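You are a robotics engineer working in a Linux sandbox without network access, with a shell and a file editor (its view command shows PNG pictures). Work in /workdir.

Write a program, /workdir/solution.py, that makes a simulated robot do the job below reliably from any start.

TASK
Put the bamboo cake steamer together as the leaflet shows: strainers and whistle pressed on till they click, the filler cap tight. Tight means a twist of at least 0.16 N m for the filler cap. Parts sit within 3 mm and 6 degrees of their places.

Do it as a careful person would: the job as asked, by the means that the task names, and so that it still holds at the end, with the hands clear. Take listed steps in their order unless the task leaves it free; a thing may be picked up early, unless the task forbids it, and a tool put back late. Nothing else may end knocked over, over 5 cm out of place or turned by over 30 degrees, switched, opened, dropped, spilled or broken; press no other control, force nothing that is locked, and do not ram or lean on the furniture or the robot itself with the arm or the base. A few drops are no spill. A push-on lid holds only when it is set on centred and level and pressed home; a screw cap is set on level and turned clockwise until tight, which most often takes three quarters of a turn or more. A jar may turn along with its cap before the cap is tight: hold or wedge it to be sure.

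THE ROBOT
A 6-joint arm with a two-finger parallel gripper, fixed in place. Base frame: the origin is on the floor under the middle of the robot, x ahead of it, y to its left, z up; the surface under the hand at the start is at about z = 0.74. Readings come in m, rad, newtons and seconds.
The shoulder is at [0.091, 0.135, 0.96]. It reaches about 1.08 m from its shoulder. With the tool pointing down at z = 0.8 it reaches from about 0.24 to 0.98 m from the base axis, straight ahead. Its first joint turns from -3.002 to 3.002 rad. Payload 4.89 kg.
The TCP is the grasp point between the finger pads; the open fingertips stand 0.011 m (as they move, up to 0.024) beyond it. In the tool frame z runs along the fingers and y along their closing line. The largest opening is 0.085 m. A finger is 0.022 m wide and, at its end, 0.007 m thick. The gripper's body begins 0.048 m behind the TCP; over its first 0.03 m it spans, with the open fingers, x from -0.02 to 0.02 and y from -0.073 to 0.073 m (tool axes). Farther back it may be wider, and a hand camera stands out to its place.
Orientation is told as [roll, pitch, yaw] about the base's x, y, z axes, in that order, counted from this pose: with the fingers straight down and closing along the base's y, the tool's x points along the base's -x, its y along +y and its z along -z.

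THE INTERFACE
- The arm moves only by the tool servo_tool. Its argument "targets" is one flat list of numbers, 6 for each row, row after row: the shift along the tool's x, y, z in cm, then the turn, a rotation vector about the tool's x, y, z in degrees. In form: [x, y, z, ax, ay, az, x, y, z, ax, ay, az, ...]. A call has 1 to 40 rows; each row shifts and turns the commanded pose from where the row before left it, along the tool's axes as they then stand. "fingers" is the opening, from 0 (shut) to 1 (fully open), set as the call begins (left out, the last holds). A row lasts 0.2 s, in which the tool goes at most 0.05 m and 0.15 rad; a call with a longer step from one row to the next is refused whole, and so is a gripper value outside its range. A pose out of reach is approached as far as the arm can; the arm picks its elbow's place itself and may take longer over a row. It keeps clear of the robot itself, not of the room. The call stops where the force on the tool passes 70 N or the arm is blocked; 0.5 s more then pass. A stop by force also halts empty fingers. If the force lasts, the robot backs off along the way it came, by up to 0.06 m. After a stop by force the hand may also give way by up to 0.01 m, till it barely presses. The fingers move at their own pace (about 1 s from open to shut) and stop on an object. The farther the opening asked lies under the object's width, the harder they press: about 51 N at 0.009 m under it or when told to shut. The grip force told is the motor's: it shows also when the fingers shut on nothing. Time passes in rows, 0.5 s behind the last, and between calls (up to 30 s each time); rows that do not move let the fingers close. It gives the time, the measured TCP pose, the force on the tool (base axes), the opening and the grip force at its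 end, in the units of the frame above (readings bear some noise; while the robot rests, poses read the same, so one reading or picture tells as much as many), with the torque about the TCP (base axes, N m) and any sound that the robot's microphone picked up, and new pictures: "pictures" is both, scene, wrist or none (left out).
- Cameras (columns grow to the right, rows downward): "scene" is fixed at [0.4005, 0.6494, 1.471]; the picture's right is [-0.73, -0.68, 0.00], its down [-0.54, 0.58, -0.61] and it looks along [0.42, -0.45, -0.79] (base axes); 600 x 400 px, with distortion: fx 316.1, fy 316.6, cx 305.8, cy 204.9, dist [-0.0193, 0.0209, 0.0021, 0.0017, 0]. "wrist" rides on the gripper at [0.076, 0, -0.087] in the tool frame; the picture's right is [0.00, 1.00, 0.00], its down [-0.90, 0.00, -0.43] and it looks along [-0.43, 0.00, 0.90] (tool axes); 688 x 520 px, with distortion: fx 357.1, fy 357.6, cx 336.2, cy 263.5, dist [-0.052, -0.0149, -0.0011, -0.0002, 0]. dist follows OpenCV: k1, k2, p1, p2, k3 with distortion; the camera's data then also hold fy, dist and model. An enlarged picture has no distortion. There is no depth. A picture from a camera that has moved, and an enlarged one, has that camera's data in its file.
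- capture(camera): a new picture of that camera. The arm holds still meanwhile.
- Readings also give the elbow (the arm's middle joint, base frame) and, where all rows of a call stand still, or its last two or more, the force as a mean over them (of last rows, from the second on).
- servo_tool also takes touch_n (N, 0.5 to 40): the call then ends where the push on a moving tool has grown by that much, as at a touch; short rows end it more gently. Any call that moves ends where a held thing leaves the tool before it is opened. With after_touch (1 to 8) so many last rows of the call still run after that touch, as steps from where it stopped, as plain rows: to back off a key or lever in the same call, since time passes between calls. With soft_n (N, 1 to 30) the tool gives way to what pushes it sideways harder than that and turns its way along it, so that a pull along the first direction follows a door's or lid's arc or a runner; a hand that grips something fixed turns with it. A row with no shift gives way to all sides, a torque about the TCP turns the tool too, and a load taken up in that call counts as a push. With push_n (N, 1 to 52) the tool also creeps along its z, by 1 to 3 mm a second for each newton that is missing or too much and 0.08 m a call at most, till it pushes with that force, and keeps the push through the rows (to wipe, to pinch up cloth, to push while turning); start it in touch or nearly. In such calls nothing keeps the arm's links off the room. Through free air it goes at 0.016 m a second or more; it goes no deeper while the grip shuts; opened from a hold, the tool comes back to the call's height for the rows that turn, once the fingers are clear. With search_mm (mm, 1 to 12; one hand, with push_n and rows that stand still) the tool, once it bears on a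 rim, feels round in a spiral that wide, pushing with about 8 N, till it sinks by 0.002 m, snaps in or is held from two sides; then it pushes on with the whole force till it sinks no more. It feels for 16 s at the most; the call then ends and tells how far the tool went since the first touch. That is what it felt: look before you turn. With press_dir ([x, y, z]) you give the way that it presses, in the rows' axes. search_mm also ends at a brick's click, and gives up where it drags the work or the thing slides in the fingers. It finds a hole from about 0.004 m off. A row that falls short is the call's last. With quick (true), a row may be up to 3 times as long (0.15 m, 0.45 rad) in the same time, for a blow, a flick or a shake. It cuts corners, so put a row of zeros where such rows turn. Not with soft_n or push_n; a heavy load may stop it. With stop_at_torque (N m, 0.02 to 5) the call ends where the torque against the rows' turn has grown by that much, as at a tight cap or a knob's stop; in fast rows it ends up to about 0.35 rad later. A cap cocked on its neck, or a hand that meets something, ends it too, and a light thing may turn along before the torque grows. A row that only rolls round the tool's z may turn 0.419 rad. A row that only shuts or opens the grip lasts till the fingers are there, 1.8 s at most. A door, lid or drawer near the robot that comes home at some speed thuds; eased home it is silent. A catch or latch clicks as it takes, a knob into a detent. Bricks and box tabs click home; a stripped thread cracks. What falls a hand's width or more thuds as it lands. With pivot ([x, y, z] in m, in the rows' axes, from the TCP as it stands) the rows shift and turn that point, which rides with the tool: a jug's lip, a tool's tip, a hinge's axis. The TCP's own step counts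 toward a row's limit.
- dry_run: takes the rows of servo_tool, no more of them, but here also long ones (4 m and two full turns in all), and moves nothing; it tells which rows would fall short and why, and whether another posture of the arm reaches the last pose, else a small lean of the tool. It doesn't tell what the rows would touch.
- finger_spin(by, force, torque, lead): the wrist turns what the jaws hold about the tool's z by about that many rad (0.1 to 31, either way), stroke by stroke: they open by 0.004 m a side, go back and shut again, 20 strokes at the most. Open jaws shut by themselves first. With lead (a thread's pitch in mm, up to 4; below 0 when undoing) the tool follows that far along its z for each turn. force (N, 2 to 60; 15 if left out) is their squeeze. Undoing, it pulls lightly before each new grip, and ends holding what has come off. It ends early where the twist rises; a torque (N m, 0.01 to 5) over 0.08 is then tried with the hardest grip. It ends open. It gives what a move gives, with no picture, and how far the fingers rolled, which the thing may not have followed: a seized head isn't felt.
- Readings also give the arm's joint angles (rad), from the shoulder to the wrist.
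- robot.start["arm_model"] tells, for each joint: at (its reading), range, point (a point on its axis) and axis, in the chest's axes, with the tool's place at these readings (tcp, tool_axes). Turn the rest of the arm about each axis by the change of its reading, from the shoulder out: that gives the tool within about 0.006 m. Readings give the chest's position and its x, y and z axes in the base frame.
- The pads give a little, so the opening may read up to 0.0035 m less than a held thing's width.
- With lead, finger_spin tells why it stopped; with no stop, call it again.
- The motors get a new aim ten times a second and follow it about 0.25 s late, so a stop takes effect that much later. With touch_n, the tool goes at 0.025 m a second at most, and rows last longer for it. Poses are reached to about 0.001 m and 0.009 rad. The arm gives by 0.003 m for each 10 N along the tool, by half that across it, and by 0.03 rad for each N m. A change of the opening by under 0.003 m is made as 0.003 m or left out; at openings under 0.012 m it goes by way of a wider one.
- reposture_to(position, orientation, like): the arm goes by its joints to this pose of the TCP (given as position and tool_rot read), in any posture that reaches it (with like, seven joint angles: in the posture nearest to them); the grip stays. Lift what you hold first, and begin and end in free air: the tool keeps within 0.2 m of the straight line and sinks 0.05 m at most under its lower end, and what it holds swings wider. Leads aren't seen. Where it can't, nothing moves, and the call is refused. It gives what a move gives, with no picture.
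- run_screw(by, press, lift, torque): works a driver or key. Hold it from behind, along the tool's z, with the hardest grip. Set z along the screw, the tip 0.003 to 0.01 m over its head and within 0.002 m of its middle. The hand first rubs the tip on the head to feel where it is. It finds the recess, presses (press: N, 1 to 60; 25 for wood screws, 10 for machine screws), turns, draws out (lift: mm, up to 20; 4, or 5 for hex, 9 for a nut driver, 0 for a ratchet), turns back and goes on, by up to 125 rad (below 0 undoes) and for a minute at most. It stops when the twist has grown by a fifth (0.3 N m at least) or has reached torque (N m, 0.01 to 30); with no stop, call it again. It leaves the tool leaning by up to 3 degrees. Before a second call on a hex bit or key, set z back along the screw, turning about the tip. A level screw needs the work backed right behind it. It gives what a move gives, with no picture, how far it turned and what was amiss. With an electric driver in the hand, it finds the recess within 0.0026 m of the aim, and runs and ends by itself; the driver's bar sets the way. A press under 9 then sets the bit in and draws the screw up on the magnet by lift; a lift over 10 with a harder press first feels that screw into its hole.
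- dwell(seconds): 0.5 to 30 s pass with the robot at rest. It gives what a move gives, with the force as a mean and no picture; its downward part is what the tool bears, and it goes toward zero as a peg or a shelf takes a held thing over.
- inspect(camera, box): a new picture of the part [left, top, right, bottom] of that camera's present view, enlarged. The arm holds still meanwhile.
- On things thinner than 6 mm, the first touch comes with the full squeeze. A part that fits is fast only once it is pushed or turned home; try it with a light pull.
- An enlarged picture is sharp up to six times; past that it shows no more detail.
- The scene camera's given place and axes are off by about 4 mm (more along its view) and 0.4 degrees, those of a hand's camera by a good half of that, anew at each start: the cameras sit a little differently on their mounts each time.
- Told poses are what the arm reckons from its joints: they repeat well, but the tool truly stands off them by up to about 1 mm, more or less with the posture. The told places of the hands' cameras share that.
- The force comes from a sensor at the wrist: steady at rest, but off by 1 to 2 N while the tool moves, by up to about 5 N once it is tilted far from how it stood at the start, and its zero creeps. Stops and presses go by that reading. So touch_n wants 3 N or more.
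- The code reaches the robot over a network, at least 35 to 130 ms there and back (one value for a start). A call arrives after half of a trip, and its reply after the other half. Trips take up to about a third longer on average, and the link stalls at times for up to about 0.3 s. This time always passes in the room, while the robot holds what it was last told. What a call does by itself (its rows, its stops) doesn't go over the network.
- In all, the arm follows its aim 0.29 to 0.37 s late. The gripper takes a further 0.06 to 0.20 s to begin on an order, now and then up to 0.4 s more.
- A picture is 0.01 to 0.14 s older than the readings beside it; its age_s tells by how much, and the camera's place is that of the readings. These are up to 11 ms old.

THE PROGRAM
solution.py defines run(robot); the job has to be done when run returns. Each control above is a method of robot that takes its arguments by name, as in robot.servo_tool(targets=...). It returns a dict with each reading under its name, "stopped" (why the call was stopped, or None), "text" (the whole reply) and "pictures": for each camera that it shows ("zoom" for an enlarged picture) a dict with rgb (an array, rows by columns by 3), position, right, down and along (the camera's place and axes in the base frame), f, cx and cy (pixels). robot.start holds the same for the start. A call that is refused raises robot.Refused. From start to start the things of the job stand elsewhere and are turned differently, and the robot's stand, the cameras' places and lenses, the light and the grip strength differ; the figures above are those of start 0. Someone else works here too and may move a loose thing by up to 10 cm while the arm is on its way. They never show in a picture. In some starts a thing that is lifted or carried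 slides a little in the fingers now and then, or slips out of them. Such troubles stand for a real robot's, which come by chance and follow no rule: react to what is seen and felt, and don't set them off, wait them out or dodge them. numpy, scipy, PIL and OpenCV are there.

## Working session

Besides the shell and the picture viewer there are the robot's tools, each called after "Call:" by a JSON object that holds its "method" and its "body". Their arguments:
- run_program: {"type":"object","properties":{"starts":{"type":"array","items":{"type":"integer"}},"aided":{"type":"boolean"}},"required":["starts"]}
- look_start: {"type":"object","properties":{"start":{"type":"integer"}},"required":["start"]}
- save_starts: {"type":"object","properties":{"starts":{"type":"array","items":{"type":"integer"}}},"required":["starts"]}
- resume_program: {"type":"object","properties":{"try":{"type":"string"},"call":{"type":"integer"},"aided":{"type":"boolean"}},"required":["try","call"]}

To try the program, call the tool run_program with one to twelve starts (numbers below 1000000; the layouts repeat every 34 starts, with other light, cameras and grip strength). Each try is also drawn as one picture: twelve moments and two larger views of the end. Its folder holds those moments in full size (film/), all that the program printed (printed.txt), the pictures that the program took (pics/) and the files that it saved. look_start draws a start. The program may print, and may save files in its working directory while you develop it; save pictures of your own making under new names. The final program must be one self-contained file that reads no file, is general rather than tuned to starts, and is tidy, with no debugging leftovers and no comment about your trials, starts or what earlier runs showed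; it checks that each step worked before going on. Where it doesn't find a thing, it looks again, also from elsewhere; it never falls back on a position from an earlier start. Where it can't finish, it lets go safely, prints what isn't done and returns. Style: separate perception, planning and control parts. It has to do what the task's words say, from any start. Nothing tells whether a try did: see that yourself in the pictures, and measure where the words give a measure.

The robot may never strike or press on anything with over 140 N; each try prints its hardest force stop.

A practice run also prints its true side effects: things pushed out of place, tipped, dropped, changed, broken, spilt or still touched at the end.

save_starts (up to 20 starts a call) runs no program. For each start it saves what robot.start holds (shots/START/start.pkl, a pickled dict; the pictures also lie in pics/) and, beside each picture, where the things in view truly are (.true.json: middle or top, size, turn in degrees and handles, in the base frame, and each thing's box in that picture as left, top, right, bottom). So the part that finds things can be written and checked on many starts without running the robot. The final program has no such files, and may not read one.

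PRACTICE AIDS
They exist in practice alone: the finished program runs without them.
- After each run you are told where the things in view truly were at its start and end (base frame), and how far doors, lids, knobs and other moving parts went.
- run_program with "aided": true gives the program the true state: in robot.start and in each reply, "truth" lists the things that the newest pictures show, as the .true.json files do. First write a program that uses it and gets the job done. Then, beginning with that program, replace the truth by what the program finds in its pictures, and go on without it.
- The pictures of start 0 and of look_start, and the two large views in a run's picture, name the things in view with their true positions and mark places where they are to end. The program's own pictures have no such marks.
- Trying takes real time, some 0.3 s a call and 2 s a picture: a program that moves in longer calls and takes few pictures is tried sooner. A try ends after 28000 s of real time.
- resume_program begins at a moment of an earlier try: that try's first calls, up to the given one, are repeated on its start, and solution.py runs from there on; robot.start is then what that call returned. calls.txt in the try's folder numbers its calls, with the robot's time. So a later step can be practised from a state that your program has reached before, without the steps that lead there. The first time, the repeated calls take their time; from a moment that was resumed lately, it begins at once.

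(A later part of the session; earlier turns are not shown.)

```bash
cd /workdir && cat src/c_planning.py
```

```text
# ======================================================================================
# Planning
# ======================================================================================

SPINS = turn("z", np.arange(0, 360, 7.5) * DEG)
HEIGHT_WEIGHT = 2.5      # heights are known better than places, so a gap below counts for more
TRAVEL_FLOOR = TABLE_Z + TALL_TUBE.height + 15 * MM
FURNITURE_TOP = TABLE_Z + 0.32
SURVEY_HEIGHT = TABLE_Z + 0.42


class Kinematics:
    """The arm in closed form, in the coordinates (swing, radius, height, pitch, side, roll).

    Swing and roll are its first and last joint, radius is how far out the forearm ends,
    height is the TCP's, pitch and side are how the tool leans outwards and sideways.
    """

    def __init__(self, start):
        model = start["arm_model"]
        points, axes = np.array(model["point"]), np.array(model["axis"])
        self.base = points[0] + start["chest position"]
        self.offset = dot(points[5] - points[0], axes[1])
        self.upper = np.linalg.norm(np.cross(points[3] - points[1], axes[1]))
        self.fore = np.linalg.norm(np.cross(points[4] - points[3], axes[1]))
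        self.link = abs(dot(points[6] - points[5], axes[5]))
        self.tool = dot(model["tcp"] - points[5], axes[6])
        self.reach = self.upper + self.fore - 5 * MM
        self.roll_limit = model["range"][6][1] - 4 * DEG

    @staticmethod
    def _directions(swing, pitch):
        zero = np.zeros_like(swing)
        out = np.stack([np.cos(swing), np.sin(swing), zero], axis=-1)
        across = np.stack([-np.sin(swing), np.cos(swing), zero], axis=-1)
        back = -np.cos(pitch)[..., None] * out - np.sin(pitch)[..., None] * UP
        return out, across, back

    def coordinates(self, poses):
        x_tool, z_tool = poses[..., :3, 0], poses[..., :3, 2]
        wrist = poses[..., :3, 3] - self.tool * z_tool - self.base
        span = np.maximum(np.hypot(wrist[..., 0], wrist[..., 1]), self.offset)
        swing = np.arctan2(wrist[..., 1], wrist[..., 0]) - np.arcsin(self.offset / span)
        pitch = np.arctan2(z_tool[..., 0] * np.cos(swing) + z_tool[..., 1] * np.sin(swing), -z_tool[..., 2])
        out, across, back = self._directions(swing, pitch)
        side = np.arcsin(np.clip(dot(z_tool, across), -1, 1))
        roll = np.arctan2(dot(x_tool, np.cross(z_tool, back)), dot(x_tool, back))
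        return np.stack([swing, dot(wrist + self.link * back, out), poses[..., 2, 3], pitch, side, roll], axis=-1)

    def poses(self, coordinates):
        swing, radius, height, pitch, side, roll = np.moveaxis(np.asarray(coordinates, float), -1, 0)
        out, across, back = self._directions(swing, pitch)
        z_tool = np.cos(side)[..., None] * np.cross(back, across) + np.sin(side)[..., None] * across
        x_tool = np.cos(roll)[..., None] * back + np.sin(roll)[..., None] * np.cross(z_tool, back)
        tcp = self.base + radius[..., None] * out + self.offset * across - self.link * back + self.tool * z_tool
        tcp[..., 2] = height
        poses = np.tile(np.eye(4), np.shape(swing) + (1, 1))
        poses[..., :3, :] = np.stack([x_tool, np.cross(z_tool, x_tool), z_tool, tcp], axis=-1)
        return poses

    def _rise(self, coordinates):
        """Height of the forearm's end over the shoulder."""
        height, pitch, side = (coordinates[..., i] for i in (2, 3, 4))
        return height + self.tool * np.cos(side) * np.cos(pitch) - self.link * np.sin(pitch) - self.base[2]

    def slack(self, coordinates):
        """How much farther the arm could stretch."""
        return self.reach - np.hypot(coordinates[..., 1], self._rise(coordinates))

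    def reachable(self, coordinates):
        _, radius, _, pitch, side, roll = np.moveaxis(coordinates, -1, 0)
        return ((self.slack(coordinates) >= 0) & (radius > 0.17) & (abs(roll) < self.roll_limit)
                & (pitch > -58 * DEG) & (pitch < 66 * DEG) & (abs(side) < 58 * DEG))

    def within_reach(self, coordinates):
        """The same coordinates, with the arm drawn in as far as it has to be."""
        coordinates = np.array(coordinates)
        widest = np.sqrt(np.maximum(self.reach ** 2 - self._rise(coordinates) ** 2, 0))
        coordinates[..., 1] = np.minimum(coordinates[..., 1], widest)
        return coordinates

    def arm_balls(self, coordinates):
        """Middles of balls, 5 cm in radius, that cover the wrist and the forearm."""
        radius, rise = coordinates[..., 1], self._rise(coordinates)
        out, across, back = self._directions(coordinates[..., 0], coordinates[..., 3])
        span = np.hypot(radius, rise)
        bend = np.arccos(np.clip((span ** 2 + self.upper ** 2 - self.fore ** 2) / (2 * span * self.upper), -1, 1))
        slope = (np.arctan2(rise, radius) + bend)[..., None]
        elbow = self.base + self.upper * (np.cos(slope) * out + np.sin(slope) * UP)
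        end = self.base + radius[..., None] * out + rise[..., None] * UP
        balls = [end + share * (elbow - end) for share in (0.15, 0.3, 0.45, 0.6)]
        balls += [end + share * self.offset * across for share in (-0.1, 0.25, 0.6, 1.0)]
        balls += [end + self.offset * across - share * self.link * back for share in (0.5, 1.0)]
        return np.stack(balls, axis=-2)


class Obstacles:
    """The scene as upright prisms, so that the way straight up from a free pose is free."""

    def __init__(self, scene, without=None):
        self.scene = scene
        parts = [part for part in scene.loose if part is not without]
        if scene.boiler is not None:
            parts += scene.fixtures()
        self.posts = [post for part in parts for post in self._posts(part)]

    @staticmethod
    def _posts(part):
        shape = part.shape
        if tilt_of(part.pose) < 20 * DEG:
            tops = {radius: shape.heights[shape.radii >= radius].max() for radius in (shape.radius, 5 * MM)}
            narrow = shape.radii[shape.heights > tops[shape.radius] + 4.4 * MM]
            corners = [(shape.radius, tops[shape.radius] + 4 * MM), (narrow.max(), shape.height)] \
                if len(narrow) else [(shape.radius, shape.height)]
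            return [(*part.pose[:2, 3], radius, part.pose[2, 3] + top) for radius, top in corners]
        along = transform(part.pose, np.outer(np.linspace(0.15, 0.85, 3) * shape.height, UP))
        top = transform(part.pose, shape.rings(8).reshape(-1, 3))[:, 2].max()
        return [(x, y, shape.radius + 3 * MM, top) for x, y, _ in along]

    def gaps(self, middles, radii):
        """The least gap between the balls and each obstacle; the furniture comes first."""
        def prism(aside, top):
            aside, above = aside - radii, HEIGHT_WEIGHT * (middles[..., 2] - radii - top)
            return np.maximum(aside, above).min(axis=-1)

        plan, boiler = self.scene.floor_plan, self.scene.boiler
        gaps = [prism(plan.to_furniture(middles) if plan else np.inf, FURNITURE_TOP)]
        if boiler is not None:
            beyond = abs((middles[..., :2] - boiler[:2, 3]) @ boiler[:2, :2]) - DECK_HALF
            gaps.append(prism(beyond.max(axis=-1), DECK_Z))
        for x, y, radius, top in self.posts:
            gaps.append(prism(np.hypot(middles[..., 0] - x, middles[..., 1] - y) - radius, top))
        return np.stack(gaps, axis=-1)


@dataclass
class Grip:
    """The tool's pose in the frame of a part, and the part's width between the pads."""
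    pose: np.ndarray
    width: float
    cost: float = 0.0


@dataclass
class Transfer:
    """A way to move a part in one grip, with the tool's poses at the start and at the goal."""
    grip: Grip
    pick: np.ndarray
    place: np.ndarray
    opening: float
    cost: float


@lru_cache(maxsize=None)
def side_grip(shape, hold, lean, tilts):
    """A grip across the axis, leaning from it about the closing line, or None.

    The pads get as long a hold as they can while they stay off the support with the part
    resting at each of the tilts.
    """
    attitude, width = turn("y", lean) @ FINGERS_DOWN, shape.width(hold)
    tip = fingertip(width)
    x, z = np.meshgrid(np.arange(-35, 35.1, 0.5) * MM, np.arange(hold[0] - 0.03, hold[1] + 0.03, 0.5 * MM))
    tcps = np.stack([x.ravel(), np.zeros(x.size), z.ravel()], axis=-1)
    pad = np.array([(side * PAD_HALF_WIDTH, 0, along) for side in (-1, 1) for along in (tip, tip - PAD_LENGTH)])
    corners = transform(attitude, pad)
    allowed = np.full(len(tcps), True)
    if min(tilts) < 60 * DEG or hold[2] > 5 * MM:
        allowed &= tcps[:, 2] + corners[:, 2].min() >= hold[2]
    for tilt in tilts:
        up = np.array([np.copysign(np.sin(tilt), lean), 0, np.cos(tilt)])
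        allowed &= tcps @ up + (corners @ up).min() + shape.foot_height(tilt) >= 2.5 * MM
    tcps = tcps[allowed]
    if not len(tcps):
        return None
    on_pad = (np.outer(np.linspace(hold[0], hold[1], 20), UP) - tcps[:, None]) @ attitude[:3, :3]
    inside = np.minimum.reduce([PAD_HALF_WIDTH - abs(on_pad[..., 0]), tip - on_pad[..., 2],
                                on_pad[..., 2] - tip + PAD_LENGTH])
    lengths = np.clip(inside / (3 * MM), 0, 1).mean(axis=1) * (hold[1] - hold[0])
    best = np.argmax(lengths + 0.05 * np.maximum(inside, 0).mean(axis=1))
    if lengths[best] < 6 * MM:
        return None
    cost = 2 * abs(abs(lean) - tilts[-1]) + 3 * np.exp(-lengths[best] / (8 * MM))
    return Grip(shift(*tcps[best]) @ attitude, width, cost)


def end_grip(shape):
    """A grip on both ends of a lying part."""
    pose = shift(fingertip(shape.height) - 3 * MM, 0, shape.height / 2) @ turn("y", np.pi / 2)
    return Grip(pose @ turn("z", np.pi / 2) @ FINGERS_DOWN, shape.height, 3.0)


def grips(shape, tilts):
    """The grips in which a part may go from the first tilt to the second, the best first."""
    leans = [lean * DEG for lean in range(-180, 180, 5)
             if all(abs(abs(lean * DEG) - tilt) < 61 * DEG for tilt in tilts)]
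    found = [side_grip(shape, hold, lean, tilts) for hold in shape.holds for lean in leans]
    if all(abs(np.cos(tilt)) < 0.2 for tilt in tilts) and shape.height < MAX_GAP - 25 * MM:
        found.append(end_grip(shape))
    return sorted(filter(None, found), key=lambda grip: grip.cost)


def eased(start, end, steps):
    """Points from start to end that begin and end slowly, no farther apart than 1 / steps."""
    ramp = np.array([0.25, 0.6])
    speeds = np.concatenate([ramp, np.ones(max(int(np.ceil(steps - 2 * ramp.sum())), 0)), ramp[::-1]])
    return start + np.outer(np.cumsum(speeds) / speeds.sum(), end - start)


class Planner:
    def __init__(self, kinematics, scene):
        self.kinematics = kinematics
        self.scene = scene

    def _balls(self, poses, coordinates, gap, load=None):
        hand = hand_balls(gap)
        if load is not None:
            rings = transform(load.pose, load.shape.rings(8).reshape(-1, 3))
            hand = np.vstack([hand, np.column_stack([rings, np.zeros(len(rings))])])
        arm = self.kinematics.arm_balls(coordinates)
        middles = np.concatenate([transform(poses, hand[:, :3]), arm], axis=-2)
        return middles, np.concatenate([hand[:, 3], np.full(arm.shape[-2], 0.05)])

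    def costs(self, poses, gap, obstacles, headroom=0.0, load=None, floor=TABLE_Z + 1.5 * MM):
        """How awkward each pose is; infinite where it is out of reach or too tight."""
        coordinates = self.kinematics.coordinates(poses)
        raised = coordinates + [0, 0, headroom, 0, 0, 0]
        usable = self.kinematics.reachable(coordinates) & self.kinematics.reachable(raised)
        costs = np.full(len(poses), np.inf)
        if usable.any():
            coordinates, raised = coordinates[usable], raised[usable]
            middles, radii = self._balls(poses[usable], coordinates, gap, load)
            gaps = obstacles.gaps(middles, radii)
            free = (gaps.min(axis=-1) > 3 * MM) & ((middles[..., 2] - radii).min(axis=-1) > floor)
            slack = np.minimum(self.kinematics.slack(coordinates), self.kinematics.slack(raised))
            cost = (4 * np.exp(-np.maximum(gaps, 0) / (8 * MM)).sum(axis=-1) + np.exp(-slack / (8 * MM))
                    + 0.05 * abs(coordinates[:, 5]))
            costs[usable] = np.where(free, cost, np.inf)
        return costs

    def best_pose(self, part_pose, grip, gap, obstacles, headroom):
        """The parts are round, so the hand may stand at any spin about their axis."""
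        poses = part_pose @ SPINS @ grip
        costs = self.costs(poses, gap, obstacles, headroom)
        camera_low = np.maximum(-poses[:, 2, 0], 0)
        costs += 0.5 * camera_low + 8 * abs(poses[:, 2, 1])
        best = np.argmin(costs)
        return poses[best], costs[best]

    def transfer(self, part, goal):
        """The best way to take the part to the goal pose in one grip, or None."""
        obstacles, best = Obstacles(self.scene, without=part), None
        for grip in grips(part.shape, tuple(round(tilt_of(pose), 2) for pose in (part.pose, goal))):
            if best is not None and grip.cost > best.cost:
                break
            place, place_cost = self.best_pose(goal, grip.pose, grip.width + 12 * MM, obstacles, 35 * MM)
            for play, play_cost in ((20 * MM, 0.0), (11 * MM, 1.0)) if np.isfinite(place_cost) else ():
                opening = grip.width + play
                pick, pick_cost = self.best_pose(part.pose, grip.pose, opening, obstacles, TRAVEL_FLOOR - TABLE_Z)
                cost = grip.cost + place_cost + pick_cost + play_cost
                if np.isfinite(cost) and (best is None or cost < best.cost):
                    best = Transfer(grip, pick, place, opening, cost)
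        return best

    def adjusted(self, transfer, part, before):
        """The same transfer for a part that was found a little off; None if it is no longer free."""
        motion = shift(*(part.pose[:3, 3] - before[:3, 3]))
        if 20 * DEG < tilt_of(before) < 160 * DEG:
            motion = part.pose @ np.linalg.inv(before)
        pick = motion @ transfer.pick
        if np.isfinite(self.costs(pick[None], transfer.opening, Obstacles(self.scene, without=part))[0]):
            return Transfer(transfer.grip, pick, transfer.place, transfer.opening, transfer.cost)
        return None

    def placing(self, goal, load, width, like):
        """The tool's pose that brings the held part to the goal, as much as may be like the one given."""
        poses = goal @ SPINS @ np.linalg.inv(load.pose)
        costs = self.costs(poses, width + 12 * MM, Obstacles(self.scene), 35 * MM)
        costs += np.linalg.norm(poses[:, :3, :3] - like[:3, :3], axis=(1, 2))
        if not np.isfinite(costs.min()):
            raise Setback(f"the {load.shape.name} cannot be set down as it is held")
        return poses[np.argmin(costs)]

    def pressing(self, top):
        """The most upright pose in which the shut fingertips bear on the middle of a part's top."""
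        for lean in np.array([0, 4, -4, 8, -8, 12, -12, 16, -16, 24, -24]) * DEG:
            grip = turn("y", lean) @ FINGERS_DOWN @ shift(np.sign(lean) * PAD_HALF_WIDTH, 0, -fingertip(0.0))
            pose, cost = self.best_pose(shift(z=5 * MM) @ top, grip, 0.0, Obstacles(self.scene), 0.02)
            if np.isfinite(cost):
                return shift(z=-5 * MM) @ pose
        raise Setback("there is no room to press")

    def free_spots(self, without=None, count=4):
        """Open places on the table within easy reach, the most open first."""
        cells = FloorPlan.cells(TABLE_Z)[::5, ::5].reshape(-1, 3)
        span = np.linalg.norm(cells[:, :2] - self.kinematics.base[:2], axis=1)
        cells = cells[(span > 0.4) & (span < 0.8) & (self.scene.floor_plan.to_edge(cells) > 0.07)]
        room = Obstacles(self.scene, without).gaps(cells[:, None], np.zeros(1)).min(axis=-1)
        room = np.minimum(room, self.scene.floor_plan.to_edge(cells))
        spots = []
        for cell in cells[np.argsort(-room)][:np.count_nonzero(room > 0.045)]:
            if len(spots) < count and all(np.linalg.norm(cell - spot) > 0.1 for spot in spots):
                spots.append(cell)
        return spots

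    def parking(self, load, width):
        """A resting pose on a free spot for the held part, and the tool's pose that goes with it."""
        shape, obstacles = load.shape, Obstacles(self.scene)
        for tilt in shape.rests:
            for spot in self.free_spots():
                for yaw in np.arange(0, 360 if tilt else 1, 45) * DEG:
                    rest = shape.resting(*spot, tilt, yaw)
                    place, cost = self.best_pose(rest, np.linalg.inv(load.pose), width + 12 * MM, obstacles, 0.1)
                    if np.isfinite(cost):
                        return rest, place
        raise Setback(f"there is no place to set the {shape.name} down")

    def detour(self, part, goal):
        """A transfer to a free spot from where the part is easier to take to the goal.

        Returns the transfer, the pose that the part is left in and the cost of the whole way.
        """
        shape, best = part.shape, (None, None, np.inf)
        lying = [tilt for tilt in shape.rests if 0 < tilt < np.pi]
        attitudes = [(0.0, 0.0)] + [(tilt, yaw * DEG) for tilt in lying for yaw in range(0, 360, 45)]
        others = Scene(self.scene.boiler, self.scene.floor_plan,
                       [other for other in self.scene.loose if other is not part], self.scene.mounted)
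        for spot in self.free_spots(part):
            for tilt, yaw in attitudes:
                rest = shape.resting(*spot, tilt, yaw)
                first = self.transfer(part, rest) if tilt <= tilt_of(part.pose) + 10 * DEG else None
                if first is None or first.cost >= best[2]:
                    continue
                second = Planner(self.kinematics, others).transfer(Part(shape, rest), goal)
                if second is not None and first.cost + second.cost < best[2]:
                    best = first, rest, first.cost + second.cost
        return best

    def survey_arcs(self, stagger):
        """Poses on an inner and an outer arc from which the camera looks straight down."""
        arcs = []
        for radius, pitch, roll, spacing in ((0.52, -10, 0, 36), (0.63, 17, 168, 26)):
            swings = (np.arange(-5, 5) + (0.5 if stagger else 0.0)) * spacing * DEG
            arc = [[swing, radius, SURVEY_HEIGHT, pitch * DEG, 0.0, roll * DEG] for swing in swings if abs(swing) < 2.4]
            arcs.append(list(self.kinematics.poses(arc)))
        return arcs

    def viewpoint(self, target, ranges, like, gap, load=None):
        """A pose from which the hand's camera looks steeply down on the target.

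        Of those that are free, it is the one that differs least from the pose `like`.
        """
        ray = np.array([-0.1, 0.0, 1.0]) / np.hypot(0.1, 1.0)
        leans = turn("y", np.array([0, 15, 30, 45]) * DEG) @ FINGERS_DOWN
        attitudes = np.concatenate([like[None], (SPINS[::2, None] @ leans).reshape(-1, 4, 4)])
        wanted, obstacles = self.kinematics.coordinates(like), Obstacles(self.scene)
        for reach in ranges:
            poses = attitudes.copy()
            poses[:, :3, 3] = target - poses[:, :3, :3] @ (CAMERA_PLACE + reach * ray)
            steepness = -(poses[:, :3, :3] @ ray)[:, 2]
            costs = self.costs(poses, gap, obstacles, load=load, floor=TRAVEL_FLOOR) + 6 * (1 - steepness)
            costs += abs(self.kinematics.coordinates(poses) - wanted)[:, 3:].sum(axis=-1)
            if np.isfinite(costs.min()):
                return poses[np.argmin(costs)]
        return None

    def stroke(self, part_pose, shape):
        """Tool poses along the longest clockwise turn that the hand can give an upright part."""
        angles = np.arange(0, -720, -6) * DEG
        for lean in np.array([0, 10, -10, 20, -20, 30, -30]) * DEG:
            grip = side_grip(shape, shape.holds[0], lean, (0.0,))
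            poses = part_pose @ turn("z", angles) @ grip.pose
            usable = np.isfinite(self.costs(poses, grip.width + 16 * MM, Obstacles(self.scene), 30 * MM))
            runs = np.split(np.arange(len(poses)), np.flatnonzero(np.diff(usable)) + 1)
            run = max((run for run in runs if usable[run[0]]), key=len, default=[])
            if len(run) > 16:
                return poses[run[1:-1]]
        raise Setback(f"there is no room to turn the {shape.name}")

    def leg(self, start, end):
        """Coordinates along a straight leg, one for each servo row."""
        fine = self.kinematics.poses(np.linspace(start, end, 21))
        length = np.linalg.norm(np.diff(fine[:, :3, 3], axis=0), axis=-1).max() * 20
        angle = Rotation.from_matrix(np.swapaxes(fine[:-1, :3, :3], 1, 2) @ fine[1:, :3, :3]).magnitude().max() * 20
        if length < 0.1 * MM and angle < 0.1 * DEG:
            return np.zeros((0, 6))
        return self.kinematics.within_reach(eased(start, end, max(length / 0.04, angle / 0.13)))

    def route(self, start, goal, gap, load=None):
        """Tool poses that go up, across at the lowest safe height, and down to the goal."""
        a, b = self.kinematics.coordinates(np.stack([start, goal]))
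        obstacles = Obstacles(self.scene)
        for lift in np.arange(0, 0.45, 0.015):
            over_a, over_b = a.copy(), b.copy()
            over_a[2], over_b[2] = np.maximum([a[2], b[2]], min(a[2], b[2]) + lift)
            over_a, over_b = self.kinematics.within_reach([over_a, over_b])
            for tuck in (0.0, 0.08, 0.2):
                middle = (over_a + over_b) / 2 - [0, tuck, 0, 0, 0, 0]
                corners = [over_a, middle, over_b] if tuck else [over_a, over_b]
                across = np.vstack([np.linspace(p, q, 24) for p, q in zip(corners, corners[1:])])
                across = self.kinematics.within_reach(across)
                middles, radii = self._balls(self.kinematics.poses(across), across, gap, load)
                gaps = obstacles.gaps(middles, radii)
                margins = np.full(gaps.shape[-1], 0.03)
                margins[0] = min(0.03, gaps[0, 0] - 3 * MM, gaps[-1, 0] - 3 * MM)
                if (middles[..., 2] - radii).min() < TRAVEL_FLOOR - MM or (gaps[:, 1:] < margins[1:]).any():
                    break
                if (gaps >= margins).all() and middle[1] > 0.15:
                    corners = [a] + corners + [b]
                    return self.kinematics.poses(np.vstack([self.leg(p, q) for p, q in zip(corners, corners[1:])]))
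        raise Setback("there is no free way for the arm")
```

```bash
cd /workdir && cat src/d_control.py
```

```text
# ======================================================================================
# Control
# ======================================================================================

MAX_ROWS = 40


class Arm:
    """Turns poses into servo rows and keeps track of where the arm aims and what it feels."""

    def __init__(self, robot):
        self.robot = robot
        self._note(robot.start)
        self.aim = self.pose
        self.tare()

    def _note(self, reply):
        self.reply = reply
        self.pose = shift(*reply["position"])
        self.pose[:3, :3] = Rotation.from_euler("xyz", reply["tool_rot"]).as_matrix() @ FINGERS_DOWN[:3, :3]
        self.gap = reply["finger_gap"]

    def tare(self):
        """Takes the present force and torque, with the hand free and at rest, for zero."""
        self._force_zero = np.array(self.reply["contact_force"])
        self._torque_zero = np.array(self.reply["moment"])

    @property
    def force(self):
        return self.reply["contact_force"] - self._force_zero

    def twist_about(self, point):
        """The clockwise twist that the hand gives about an upright axis through the point."""
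        return (self.reply["moment"] - self._torque_zero + np.cross(self.pose[:3, 3] - point, self.force))[2]

    @property
    def clicked(self):
        return any(sound in str(self.reply.get("heard", "")) for sound in ("snap", "click"))

    def follow(self, poses, opening=None, rest=0, **options):
        """Goes through the poses, one a row, then rests. Returns why it stopped short, if it did."""
        poses = list(poses)
        poses += [poses[-1] if poses else self.aim] * rest
        if opening is not None:
            options["fingers"] = float(np.clip(opening / MAX_GAP, 0, 1))
        for first in range(0, len(poses), MAX_ROWS):
            chain = np.array([self.aim] + poses[first:first + MAX_ROWS])
            steps = np.linalg.inv(chain[:-1]) @ chain[1:]
            rows = np.hstack([steps[:, :3, 3] * 100, Rotation.from_matrix(steps[:, :3, :3]).as_rotvec() / DEG])
            try:
                self._note(self.robot.servo_tool(targets=rows.round(5).ravel().tolist(), **options))
            except self.robot.Refused as refusal:
                raise Setback(f"a move was refused: {refusal}") from None
            stopped = self.reply["stopped"]
            self.aim = self.pose if stopped or "push_n" in options else chain[-1]
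            if stopped:
                return stopped
        return None

    def slide(self, goal, step=0.02, **options):
        """Goes straight to the goal, by at most `step` a row."""
        start = self.aim
        swing = Rotation.from_matrix(start[:3, :3].T @ goal[:3, :3]).as_rotvec()
        count = max(int(np.ceil(max(distance(start, goal) / step, np.linalg.norm(swing) / 0.12))), 1)
        shares = np.arange(1, count + 1)[:, None] / count
        poses = np.tile(np.eye(4), (count, 1, 1))
        poses[:, :3, :3] = start[:3, :3] @ Rotation.from_rotvec(shares * swing).as_matrix()
        poses[:, :3, 3] = start[:3, 3] + shares * (goal[:3, 3] - start[:3, 3])
        return self.follow(poses, **options)

    def settle(self, goal):
        """Lets the free hand come to rest, and makes up for what it then still lacks of the goal."""
        for _ in range(4):
            if distance(self.pose, goal) < 1.0 * MM:
                break
            before = self.pose
            self.follow([], rest=1)
            if distance(self.pose, before) < 0.2 * MM:
                self.aim = self.pose
                self.slide(goal, rest=1)
        if distance(self.pose, goal) > 4 * MM:
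            raise Setback("the hand did not arrive")
        self.tare()

    def rise(self, height, **options):
        return self.slide(shift(z=height) @ self.aim, **options)

    def set_fingers(self, opening):
        self.follow([], opening, rest=1)

    def bear_down(self, newtons, poses=(), rest=3, **options):
        """Pushes straight down with this force, however the tool leans."""
        down = (-UP @ self.aim[:3, :3]).round(4).tolist()
        return self.follow(poses, rest=rest, push_n=newtons, press_dir=down, **options)

    def ease_off(self):
        """Takes the load off whatever the hand bears on."""
        if self.force[2] > 3:
            self.rise(self.force[2] * 0.3 * MM)

    def picture(self):
        return self.robot.capture(camera="wrist")["pictures"]["wrist"]
```

```bash
cd /workdir && cat src/e_job.py
```

```text
# ======================================================================================
# The job
# ======================================================================================

TIGHT = 0.24             # N m; half as much again as the job asks for
TRIES = 7                # for each step


class Job:
    def __init__(self, robot):
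        self.arm = Arm(robot)
        self.scene = Scene()
        self.kinematics = Kinematics(robot.start)
        self.planner = Planner(self.kinematics, self.scene)
        self.mount_error = np.eye(4)
        self.load = None     # the part in the hand, with its pose in the tool frame
        self.width = 0.0     # of that part between the pads
        self.sweeps = 0
        self.done = []

    # ---- moving and looking -------------------------------------------------------------

    def travel(self, goal, opening=None):
        route = self.planner.route(self.arm.aim, goal, max(self.arm.gap, opening or 0), self.load)
        stopped = self.arm.follow(route, opening, rest=2)
        self.check_hold()
        if stopped:
            raise Setback(f"the hand was stopped on its way: {stopped}")
        self.arm.settle(goal)

    def lowest_point(self, pose, gap):
        balls = hand_balls(gap)
        return (transform(pose, balls[:, :3])[:, 2] - balls[:, 3]).min()

    def withdraw(self, clear_of):
        """Lifts the hand until all of it is over this height."""
        start = self.kinematics.coordinates(self.arm.aim)
        lift = clear_of + 8 * MM - self.lowest_point(self.arm.aim, self.arm.gap)
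        if lift > 0:
            way = eased(start, start + [0, 0, lift, 0, 0, 0], lift / 0.012)
            self.arm.follow(self.kinematics.poses(self.kinematics.within_reach(way)))

    def look(self):
        return View(self.arm.picture(), self.arm.pose, self.arm.gap, self.mount_error, self.load)

    def look_at(self, target, ranges, like=None, opening=None):
        like = self.arm.aim if like is None else like
        pose = self.planner.viewpoint(target, ranges, like, opening or self.arm.gap, self.load)
        if pose is None:
            raise Setback("there is no place to look from")
        self.travel(pose, opening)
        return self.look()

    def rolled(self, place, roll):
        """The hand upright over this place, with its last joint at the given angle."""
        coordinates = self.kinematics.coordinates(shift(*place) @ FINGERS_DOWN)
        coordinates[5] = roll * DEG
        return self.kinematics.poses(coordinates)

    def go_high(self):
        here = self.kinematics.coordinates(self.arm.aim)
        here[1:5] = min(here[1], 0.6), SURVEY_HEIGHT, 0.0, 0.0
        self.travel(self.kinematics.poses(here))

    def sweep(self):
        """Pictures of the whole table, taken along two arcs as far as the table is seen to go."""
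        self.go_high()
        self.arm.set_fingers(MAX_GAP)
        views = [self.look()]
        self.sweeps += 1
        for pending in self.planner.survey_arcs(stagger=self.sweeps % 2 == 0):
            while True:
                outline = table_outline(views)
                ahead = [i for i, pose in enumerate(pending)
                         if cv2.pointPolygonTest(outline, transform(pose, CAMERA_PLACE[None])[0, :2], True) > -0.1]
                if not ahead:
                    break
                self.travel(pending.pop(min(ahead, key=lambda i: distance(pending[i], self.arm.aim))))
                views.append(self.look())
        return views

    def survey(self):
        """Finds everything anew. The first time, the boiler also shows how the camera truly sits."""
        views = self.sweep()
        read_scene(views, self.scene)
        calibrated = not np.array_equal(self.mount_error, np.eye(4))
        if calibrated and not self.scene.missing():
            return
        deck = self.scene.boiler[:3, 3]
        close = [self.look_at(deck, (reach, 0.4), self.rolled(deck, roll)) for roll, reach in
                 ((160, 0.30), (80, 0.24), (0, 0.34), (0, 0.22), (-80, 0.24), (-160, 0.24))]
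        if not calibrated:
            self.mount_error = calibrate(close, self.scene)
            for view in views + close:
                view.pose = view.told @ self.mount_error
        read_scene(views + close, self.scene)

    def review(self, spot):
        """Looks at a place on the boiler and notes which parts are truly on it."""
        stack = [step for step in STEPS if step.spot == spot]
        believed = [step for step in stack if step in self.scene.mounted]
        top = self.scene.place(spot, max([step.home + step.shape.height for step in believed], default=0.0))[:3, 3]
        found = None
        for like in (self.arm.aim, self.rolled(top, 90), self.rolled(top, -90)):
            view = self.look_at(top, (0.2, 0.25, 0.3), like, opening=0.06)
            self.locate_boiler(view)
            for count in range(len(stack), 0, -1):
                if in_place(view, self.scene, stack[count - 1]):
                    found = max(found or [], stack[:count], key=len)
                    break
            if len(found or []) >= len(believed):
                break
        found = found or []
        self.scene.mounted = [step for step in self.scene.mounted if step not in stack] + found
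        self.done = [step for step in self.done if step in self.scene.mounted]

    def locate_boiler(self, view):
        for span in (5 * MM, 18 * MM):
            boiler, match = fit_boiler(view, self.scene, span)
            if match > 0.3:
                self.scene.boiler = boiler
                return
        raise Setback("the boiler is not where it was")

    def find_again(self, part):
        """The part as it lies now, seen from where the hand is or else from farther off."""
        for ranges, radius in ((None, 0.13), ((0.24, 0.3, 0.36), 0.15), ((0.4, 0.34), 0.22)):
            view = self.look_at(part.middle, ranges, opening=0.07) if ranges else self.look()
            seen = [other for other in refresh(view, self.scene, part.middle, radius) if other.shape is part.shape]
            unchanged = [other for other in seen if np.linalg.norm(other.middle - part.middle) < 0.02]
            if unchanged or (seen and self.scene.spare(part.shape) >= 0 and part not in self.scene.loose):
                return min(seen, key=lambda other: np.linalg.norm(other.middle - part.middle))
        raise Setback(f"the {part.shape.name} is not where it was")

    # ---- picking up and putting down ----------------------------------------------------

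    def hover_over(self, transfer):
        """The pose straight above the grip at which the hand is clear of all loose parts."""
        lift = max(TRAVEL_FLOOR - self.lowest_point(transfer.pick, transfer.opening), 0.05)
        return shift(z=lift) @ transfer.pick

    def approach(self, part, goal, transfer):
        """Goes over the part and takes a last look. Returns the part and the transfer as they then are."""
        for _ in range(4):
            self.travel(self.hover_over(transfer), transfer.opening)
            before, part = part, self.find_again(part)
            if distance(part.pose, before.pose) < 8 * MM and dot(part.pose[:3, 2], before.pose[:3, 2]) > 0.97:
                if transfer := self.planner.adjusted(transfer, part, before.pose):
                    return part, transfer
            transfer = self.planner.transfer(part, goal)
            if transfer is None:
                raise Setback(f"the {part.shape.name} can no longer be gripped")
        raise Setback(f"the {part.shape.name} is never where it was")

    def pick_up(self, part, goal, transfer):
        part, transfer = self.approach(part, goal, transfer)
        hover = self.hover_over(transfer)
        if distance(self.arm.aim, hover) < 0.015 and abs(self.arm.gap - transfer.opening) < 4 * MM \
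                and np.allclose(self.arm.aim[:3, :3], hover[:3, :3], atol=0.3):
            self.arm.slide(hover, rest=1)
        else:
            self.travel(hover, transfer.opening)
        if self.arm.slide(transfer.pick, step=5 * MM, touch_n=5, rest=1):
            self.arm.slide(hover)
            raise Setback(f"the hand met something on its way down to the {part.shape.name}")
        held = np.linalg.inv(self.arm.pose) @ part.pose
        self.arm.set_fingers(0.0)
        if abs(self.arm.gap - transfer.grip.width) > 3.5 * MM:
            self.arm.set_fingers(max(transfer.opening, self.arm.gap + 8 * MM))
            self.arm.slide(hover)
            raise Setback(f"the fingers did not close on the {part.shape.name}")
        self.scene.loose.remove(part)
        planned = np.linalg.inv(transfer.grip.pose)
        off = (Part(part.shape, held).middle - Part(part.shape, planned).middle) * (1, 0, 1)
        self.load, self.width = Part(part.shape, shift(*off) @ planned), transfer.grip.width
        self.arm.slide(hover, step=0.015)
        self.check_hold()
        return transfer

    def holding(self):
        return self.load is not None and abs(self.arm.gap - self.width) < 4 * MM

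    def check_hold(self):
        if self.load is not None and not self.holding():
            name, self.load = self.load.shape.name, None
            raise Setback(f"the {name} has slipped out of the fingers")

    def let_go(self, clear_of):
        self.arm.ease_off()
        self.arm.set_fingers(self.width + 12 * MM)
        self.load = None
        self.withdraw(clear_of)

    def put_down(self, rest, place):
        self.travel(shift(z=TRAVEL_FLOOR - TABLE_Z) @ place)
        self.arm.slide(shift(z=0.02) @ place)
        self.arm.slide(shift(z=-6 * MM) @ place, step=1.5 * MM, touch_n=3)
        self.check_hold()
        self.scene.loose.append(Part(self.load.shape, rest))
        self.let_go(TRAVEL_FLOOR)

    def fetch(self, step):
        """Takes the handiest part for this step, by way of a free spot if it lies awkwardly."""
        for _ in range(4):
            goal = self.scene.place(step.spot, step.home)
            parts = [part for part in self.scene.loose if part.shape is step.shape]
            parts = [part for part in parts if self.scene.support_under(part.middle) == DECK_Z] or parts
            if not parts:
                raise Setback(f"no {step.shape.name} is in sight")
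            direct = [(self.planner.transfer(part, goal), part) for part in parts]
            transfer, part = min(direct, key=lambda option: option[0].cost if option[0] else np.inf)
            if transfer is None or transfer.cost > 5.5:
                first, rest, cost = self.planner.detour(part, goal)
                if first is not None and (transfer is None or cost < transfer.cost):
                    self.put_down(rest, self.pick_up(part, rest, first).place)
                    continue
            if transfer is None:
                raise Setback(f"there is no way to grip the {step.shape.name}")
            return self.pick_up(part, goal, transfer)
        raise Setback(f"the {step.shape.name} could not be brought into a handy place")

    # ---- fitting ------------------------------------------------------------------------

    def foot_height(self):
        """How high the foot of the held part is over the deck."""
        return (self.arm.pose @ self.load.pose)[2, 3] - DECK_Z

    def slide_on(self, step, place):
        """Sets the held part on its host and lets it down as far as it goes by a light push."""
        for _ in range(3):
            view = self.look_at(self.scene.place(step.spot, step.host.height)[:3, 3], (0.18, 0.21, 0.25, 0.3), place)
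            self.load = fit_held(view, self.load)
            view.held = [Part(step.shape, view.tool @ self.load.pose)]
            self.locate_boiler(view)
            place = self.planner.placing(self.scene.place(step.spot, step.home), self.load, self.width, place)
            over_rim = shift(z=step.host.height - step.home + 9 * MM) @ place
            self.travel(over_rim)
            self.arm.slide(shift(z=step.entered - step.home - 3 * MM) @ place, step=1.2 * MM, touch_n=4)
            self.check_hold()
            if step.entered + 2.5 * MM < self.foot_height() < step.host.height - 2.5 * MM:
                self.arm.bear_down(10, rest=8)
            if self.foot_height() > step.entered + 2.5 * MM:
                self.arm.bear_down(9, search_mm=5)
            self.check_hold()
            if self.foot_height() < step.entered + 2.5 * MM:
                return
            self.arm.rise(0.02, step=4 * MM)
        raise Setback(f"the {step} does not slide on")

    def press_home(self, step):
        """Presses on the part's top with the shut fingertips: a lid lightly, the others till they click."""
        top = self.scene.place(step.spot, step.home + step.shape.height)
        press = self.planner.pressing(top)
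        self.travel(shift(z=8 * MM) @ press, 0.0)
        touched = self.arm.slide(shift(z=-3 * MM) @ press, step=1.0 * MM, touch_n=4)
        clicked = False
        for newtons in () if not touched else (12,) if step.shape is LID else (14, 27, 40, 52):
            self.arm.bear_down(newtons)
            if clicked := self.arm.clicked:
                break
        proud = self.arm.pose[2, 3] - press[2, 3]
        self.withdraw(top[2, 3] + 0.01)
        if not touched or (not clicked and abs(proud) > 2.5 * MM):
            raise Setback(f"the {step} is not down in its place")
        if not clicked and step.shape is not LID:
            raise Setback(f"the {step} did not click")

    def screw_tight(self, step):
        """Turns the cap clockwise, stroke by stroke, until it takes the twist."""
        axis = self.scene.place(step.spot)
        stroke = self.planner.stroke(axis, CAP)
        opening, height = 2 * CAP.radius + 16 * MM, step.entered
        upright = stroke[0, 2, 2] < -0.999
        self.travel(shift(z=0.035) @ stroke[0], opening)
        for _ in range(16):
            poses = shift(z=max(height, 1.5 * MM)) @ stroke
            self.arm.slide(poses[0], step=5 * MM, touch_n=6, rest=1)
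            self.arm.tare()
            self.arm.set_fingers(0.0)
            if abs(self.arm.gap - 2 * CAP.radius) > 3.5 * MM:
                raise Setback("the fingers did not close on the filler cap")
            began = self.arm.pose[2, 3]
            stopped = self.arm.bear_down(5, poses[1:], rest=0, stop_at_torque=0.12)
            height -= began - self.arm.pose[2, 3]
            for _ in range(12 if stopped else 0):
                if self.arm.twist_about(axis[:3, 3]) >= TIGHT:
                    self.width = 2 * CAP.radius
                    self.let_go(DECK_Z + CAP.height + 0.01)
                    return
                self.arm.follow([axis @ turn("z", -1.5 * DEG) @ np.linalg.inv(axis) @ self.arm.aim], rest=1)
            self.arm.ease_off()
            self.arm.set_fingers(opening)
            now = np.argmin(np.linalg.norm(stroke[:, :3, :3] - self.arm.aim[:3, :3], axis=(1, 2)))
            self.arm.follow((shift(z=max(height, 1.5 * MM) + 2 * MM) @ stroke)[:now + 1:3 if upright else 1][::-1])
        raise Setback("the filler cap does not get tight")

    def mount(self, step):
        if step not in self.scene.mounted:
            self.slide_on(step, self.fetch(step).place)
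            if step.shape is CAP:
                self.arm.bear_down(6)
            self.scene.mounted.append(step)
            self.let_go(DECK_Z + step.entered + step.shape.height)
        if step.shape is CAP:
            self.screw_tight(step)
        elif step.host is not STRAINER:
            self.press_home(step)
        self.review(step.spot)
        if step not in self.scene.mounted:
            raise Setback(f"the {step} is not seen in its place")
        self.done.append(step)

    # ---- the whole ----------------------------------------------------------------------

    def free_the_hand(self):
        """Sets down what is held, or else opens the fingers, and lifts the hand clear."""
        self.arm.ease_off()
        if self.holding():
            self.put_down(*self.planner.parking(self.load, self.width))
        elif self.arm.gap > 5 * MM:
            self.arm.set_fingers(self.arm.gap + 8 * MM)
        self.load = None
        self.withdraw(TRAVEL_FLOOR)

    def assemble(self):
        """Takes the steps in their order; after a setback it looks at everything again."""
        setbacks, uncertain = dict.fromkeys(STEPS, 0), True
        while True:
            step = next((step for step in STEPS if step not in self.done), STEPS[-1])
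            try:
                if uncertain:
                    self.free_the_hand()
                    self.survey()
                    if setbacks[step]:
                        self.review(step.spot)
                    uncertain = False
                if step not in self.done:
                    self.mount(step)
                    continue
                for spot in [NECK_SPOT, WHISTLE_SPOT] + ROW_SPOTS:
                    self.review(spot)
                if len(self.done) == len(STEPS):
                    return
                uncertain = True
            except Setback as setback:
                print(f"{step}: {setback}")
                setbacks[step] += 1
                uncertain = True
                if setbacks[step] >= TRIES:
                    return

    def run(self):
        self.assemble()
        try:
            self.free_the_hand()
            self.go_high()
        except Setback as setback:
            print(f"While clearing the hand: {setback}")
        undone = [str(step) for step in STEPS if step not in self.done]
        print("Not done: " + ", ".join(undone) if undone else "The steamer is put together.")


def run(robot):
    Job(robot).run()
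```

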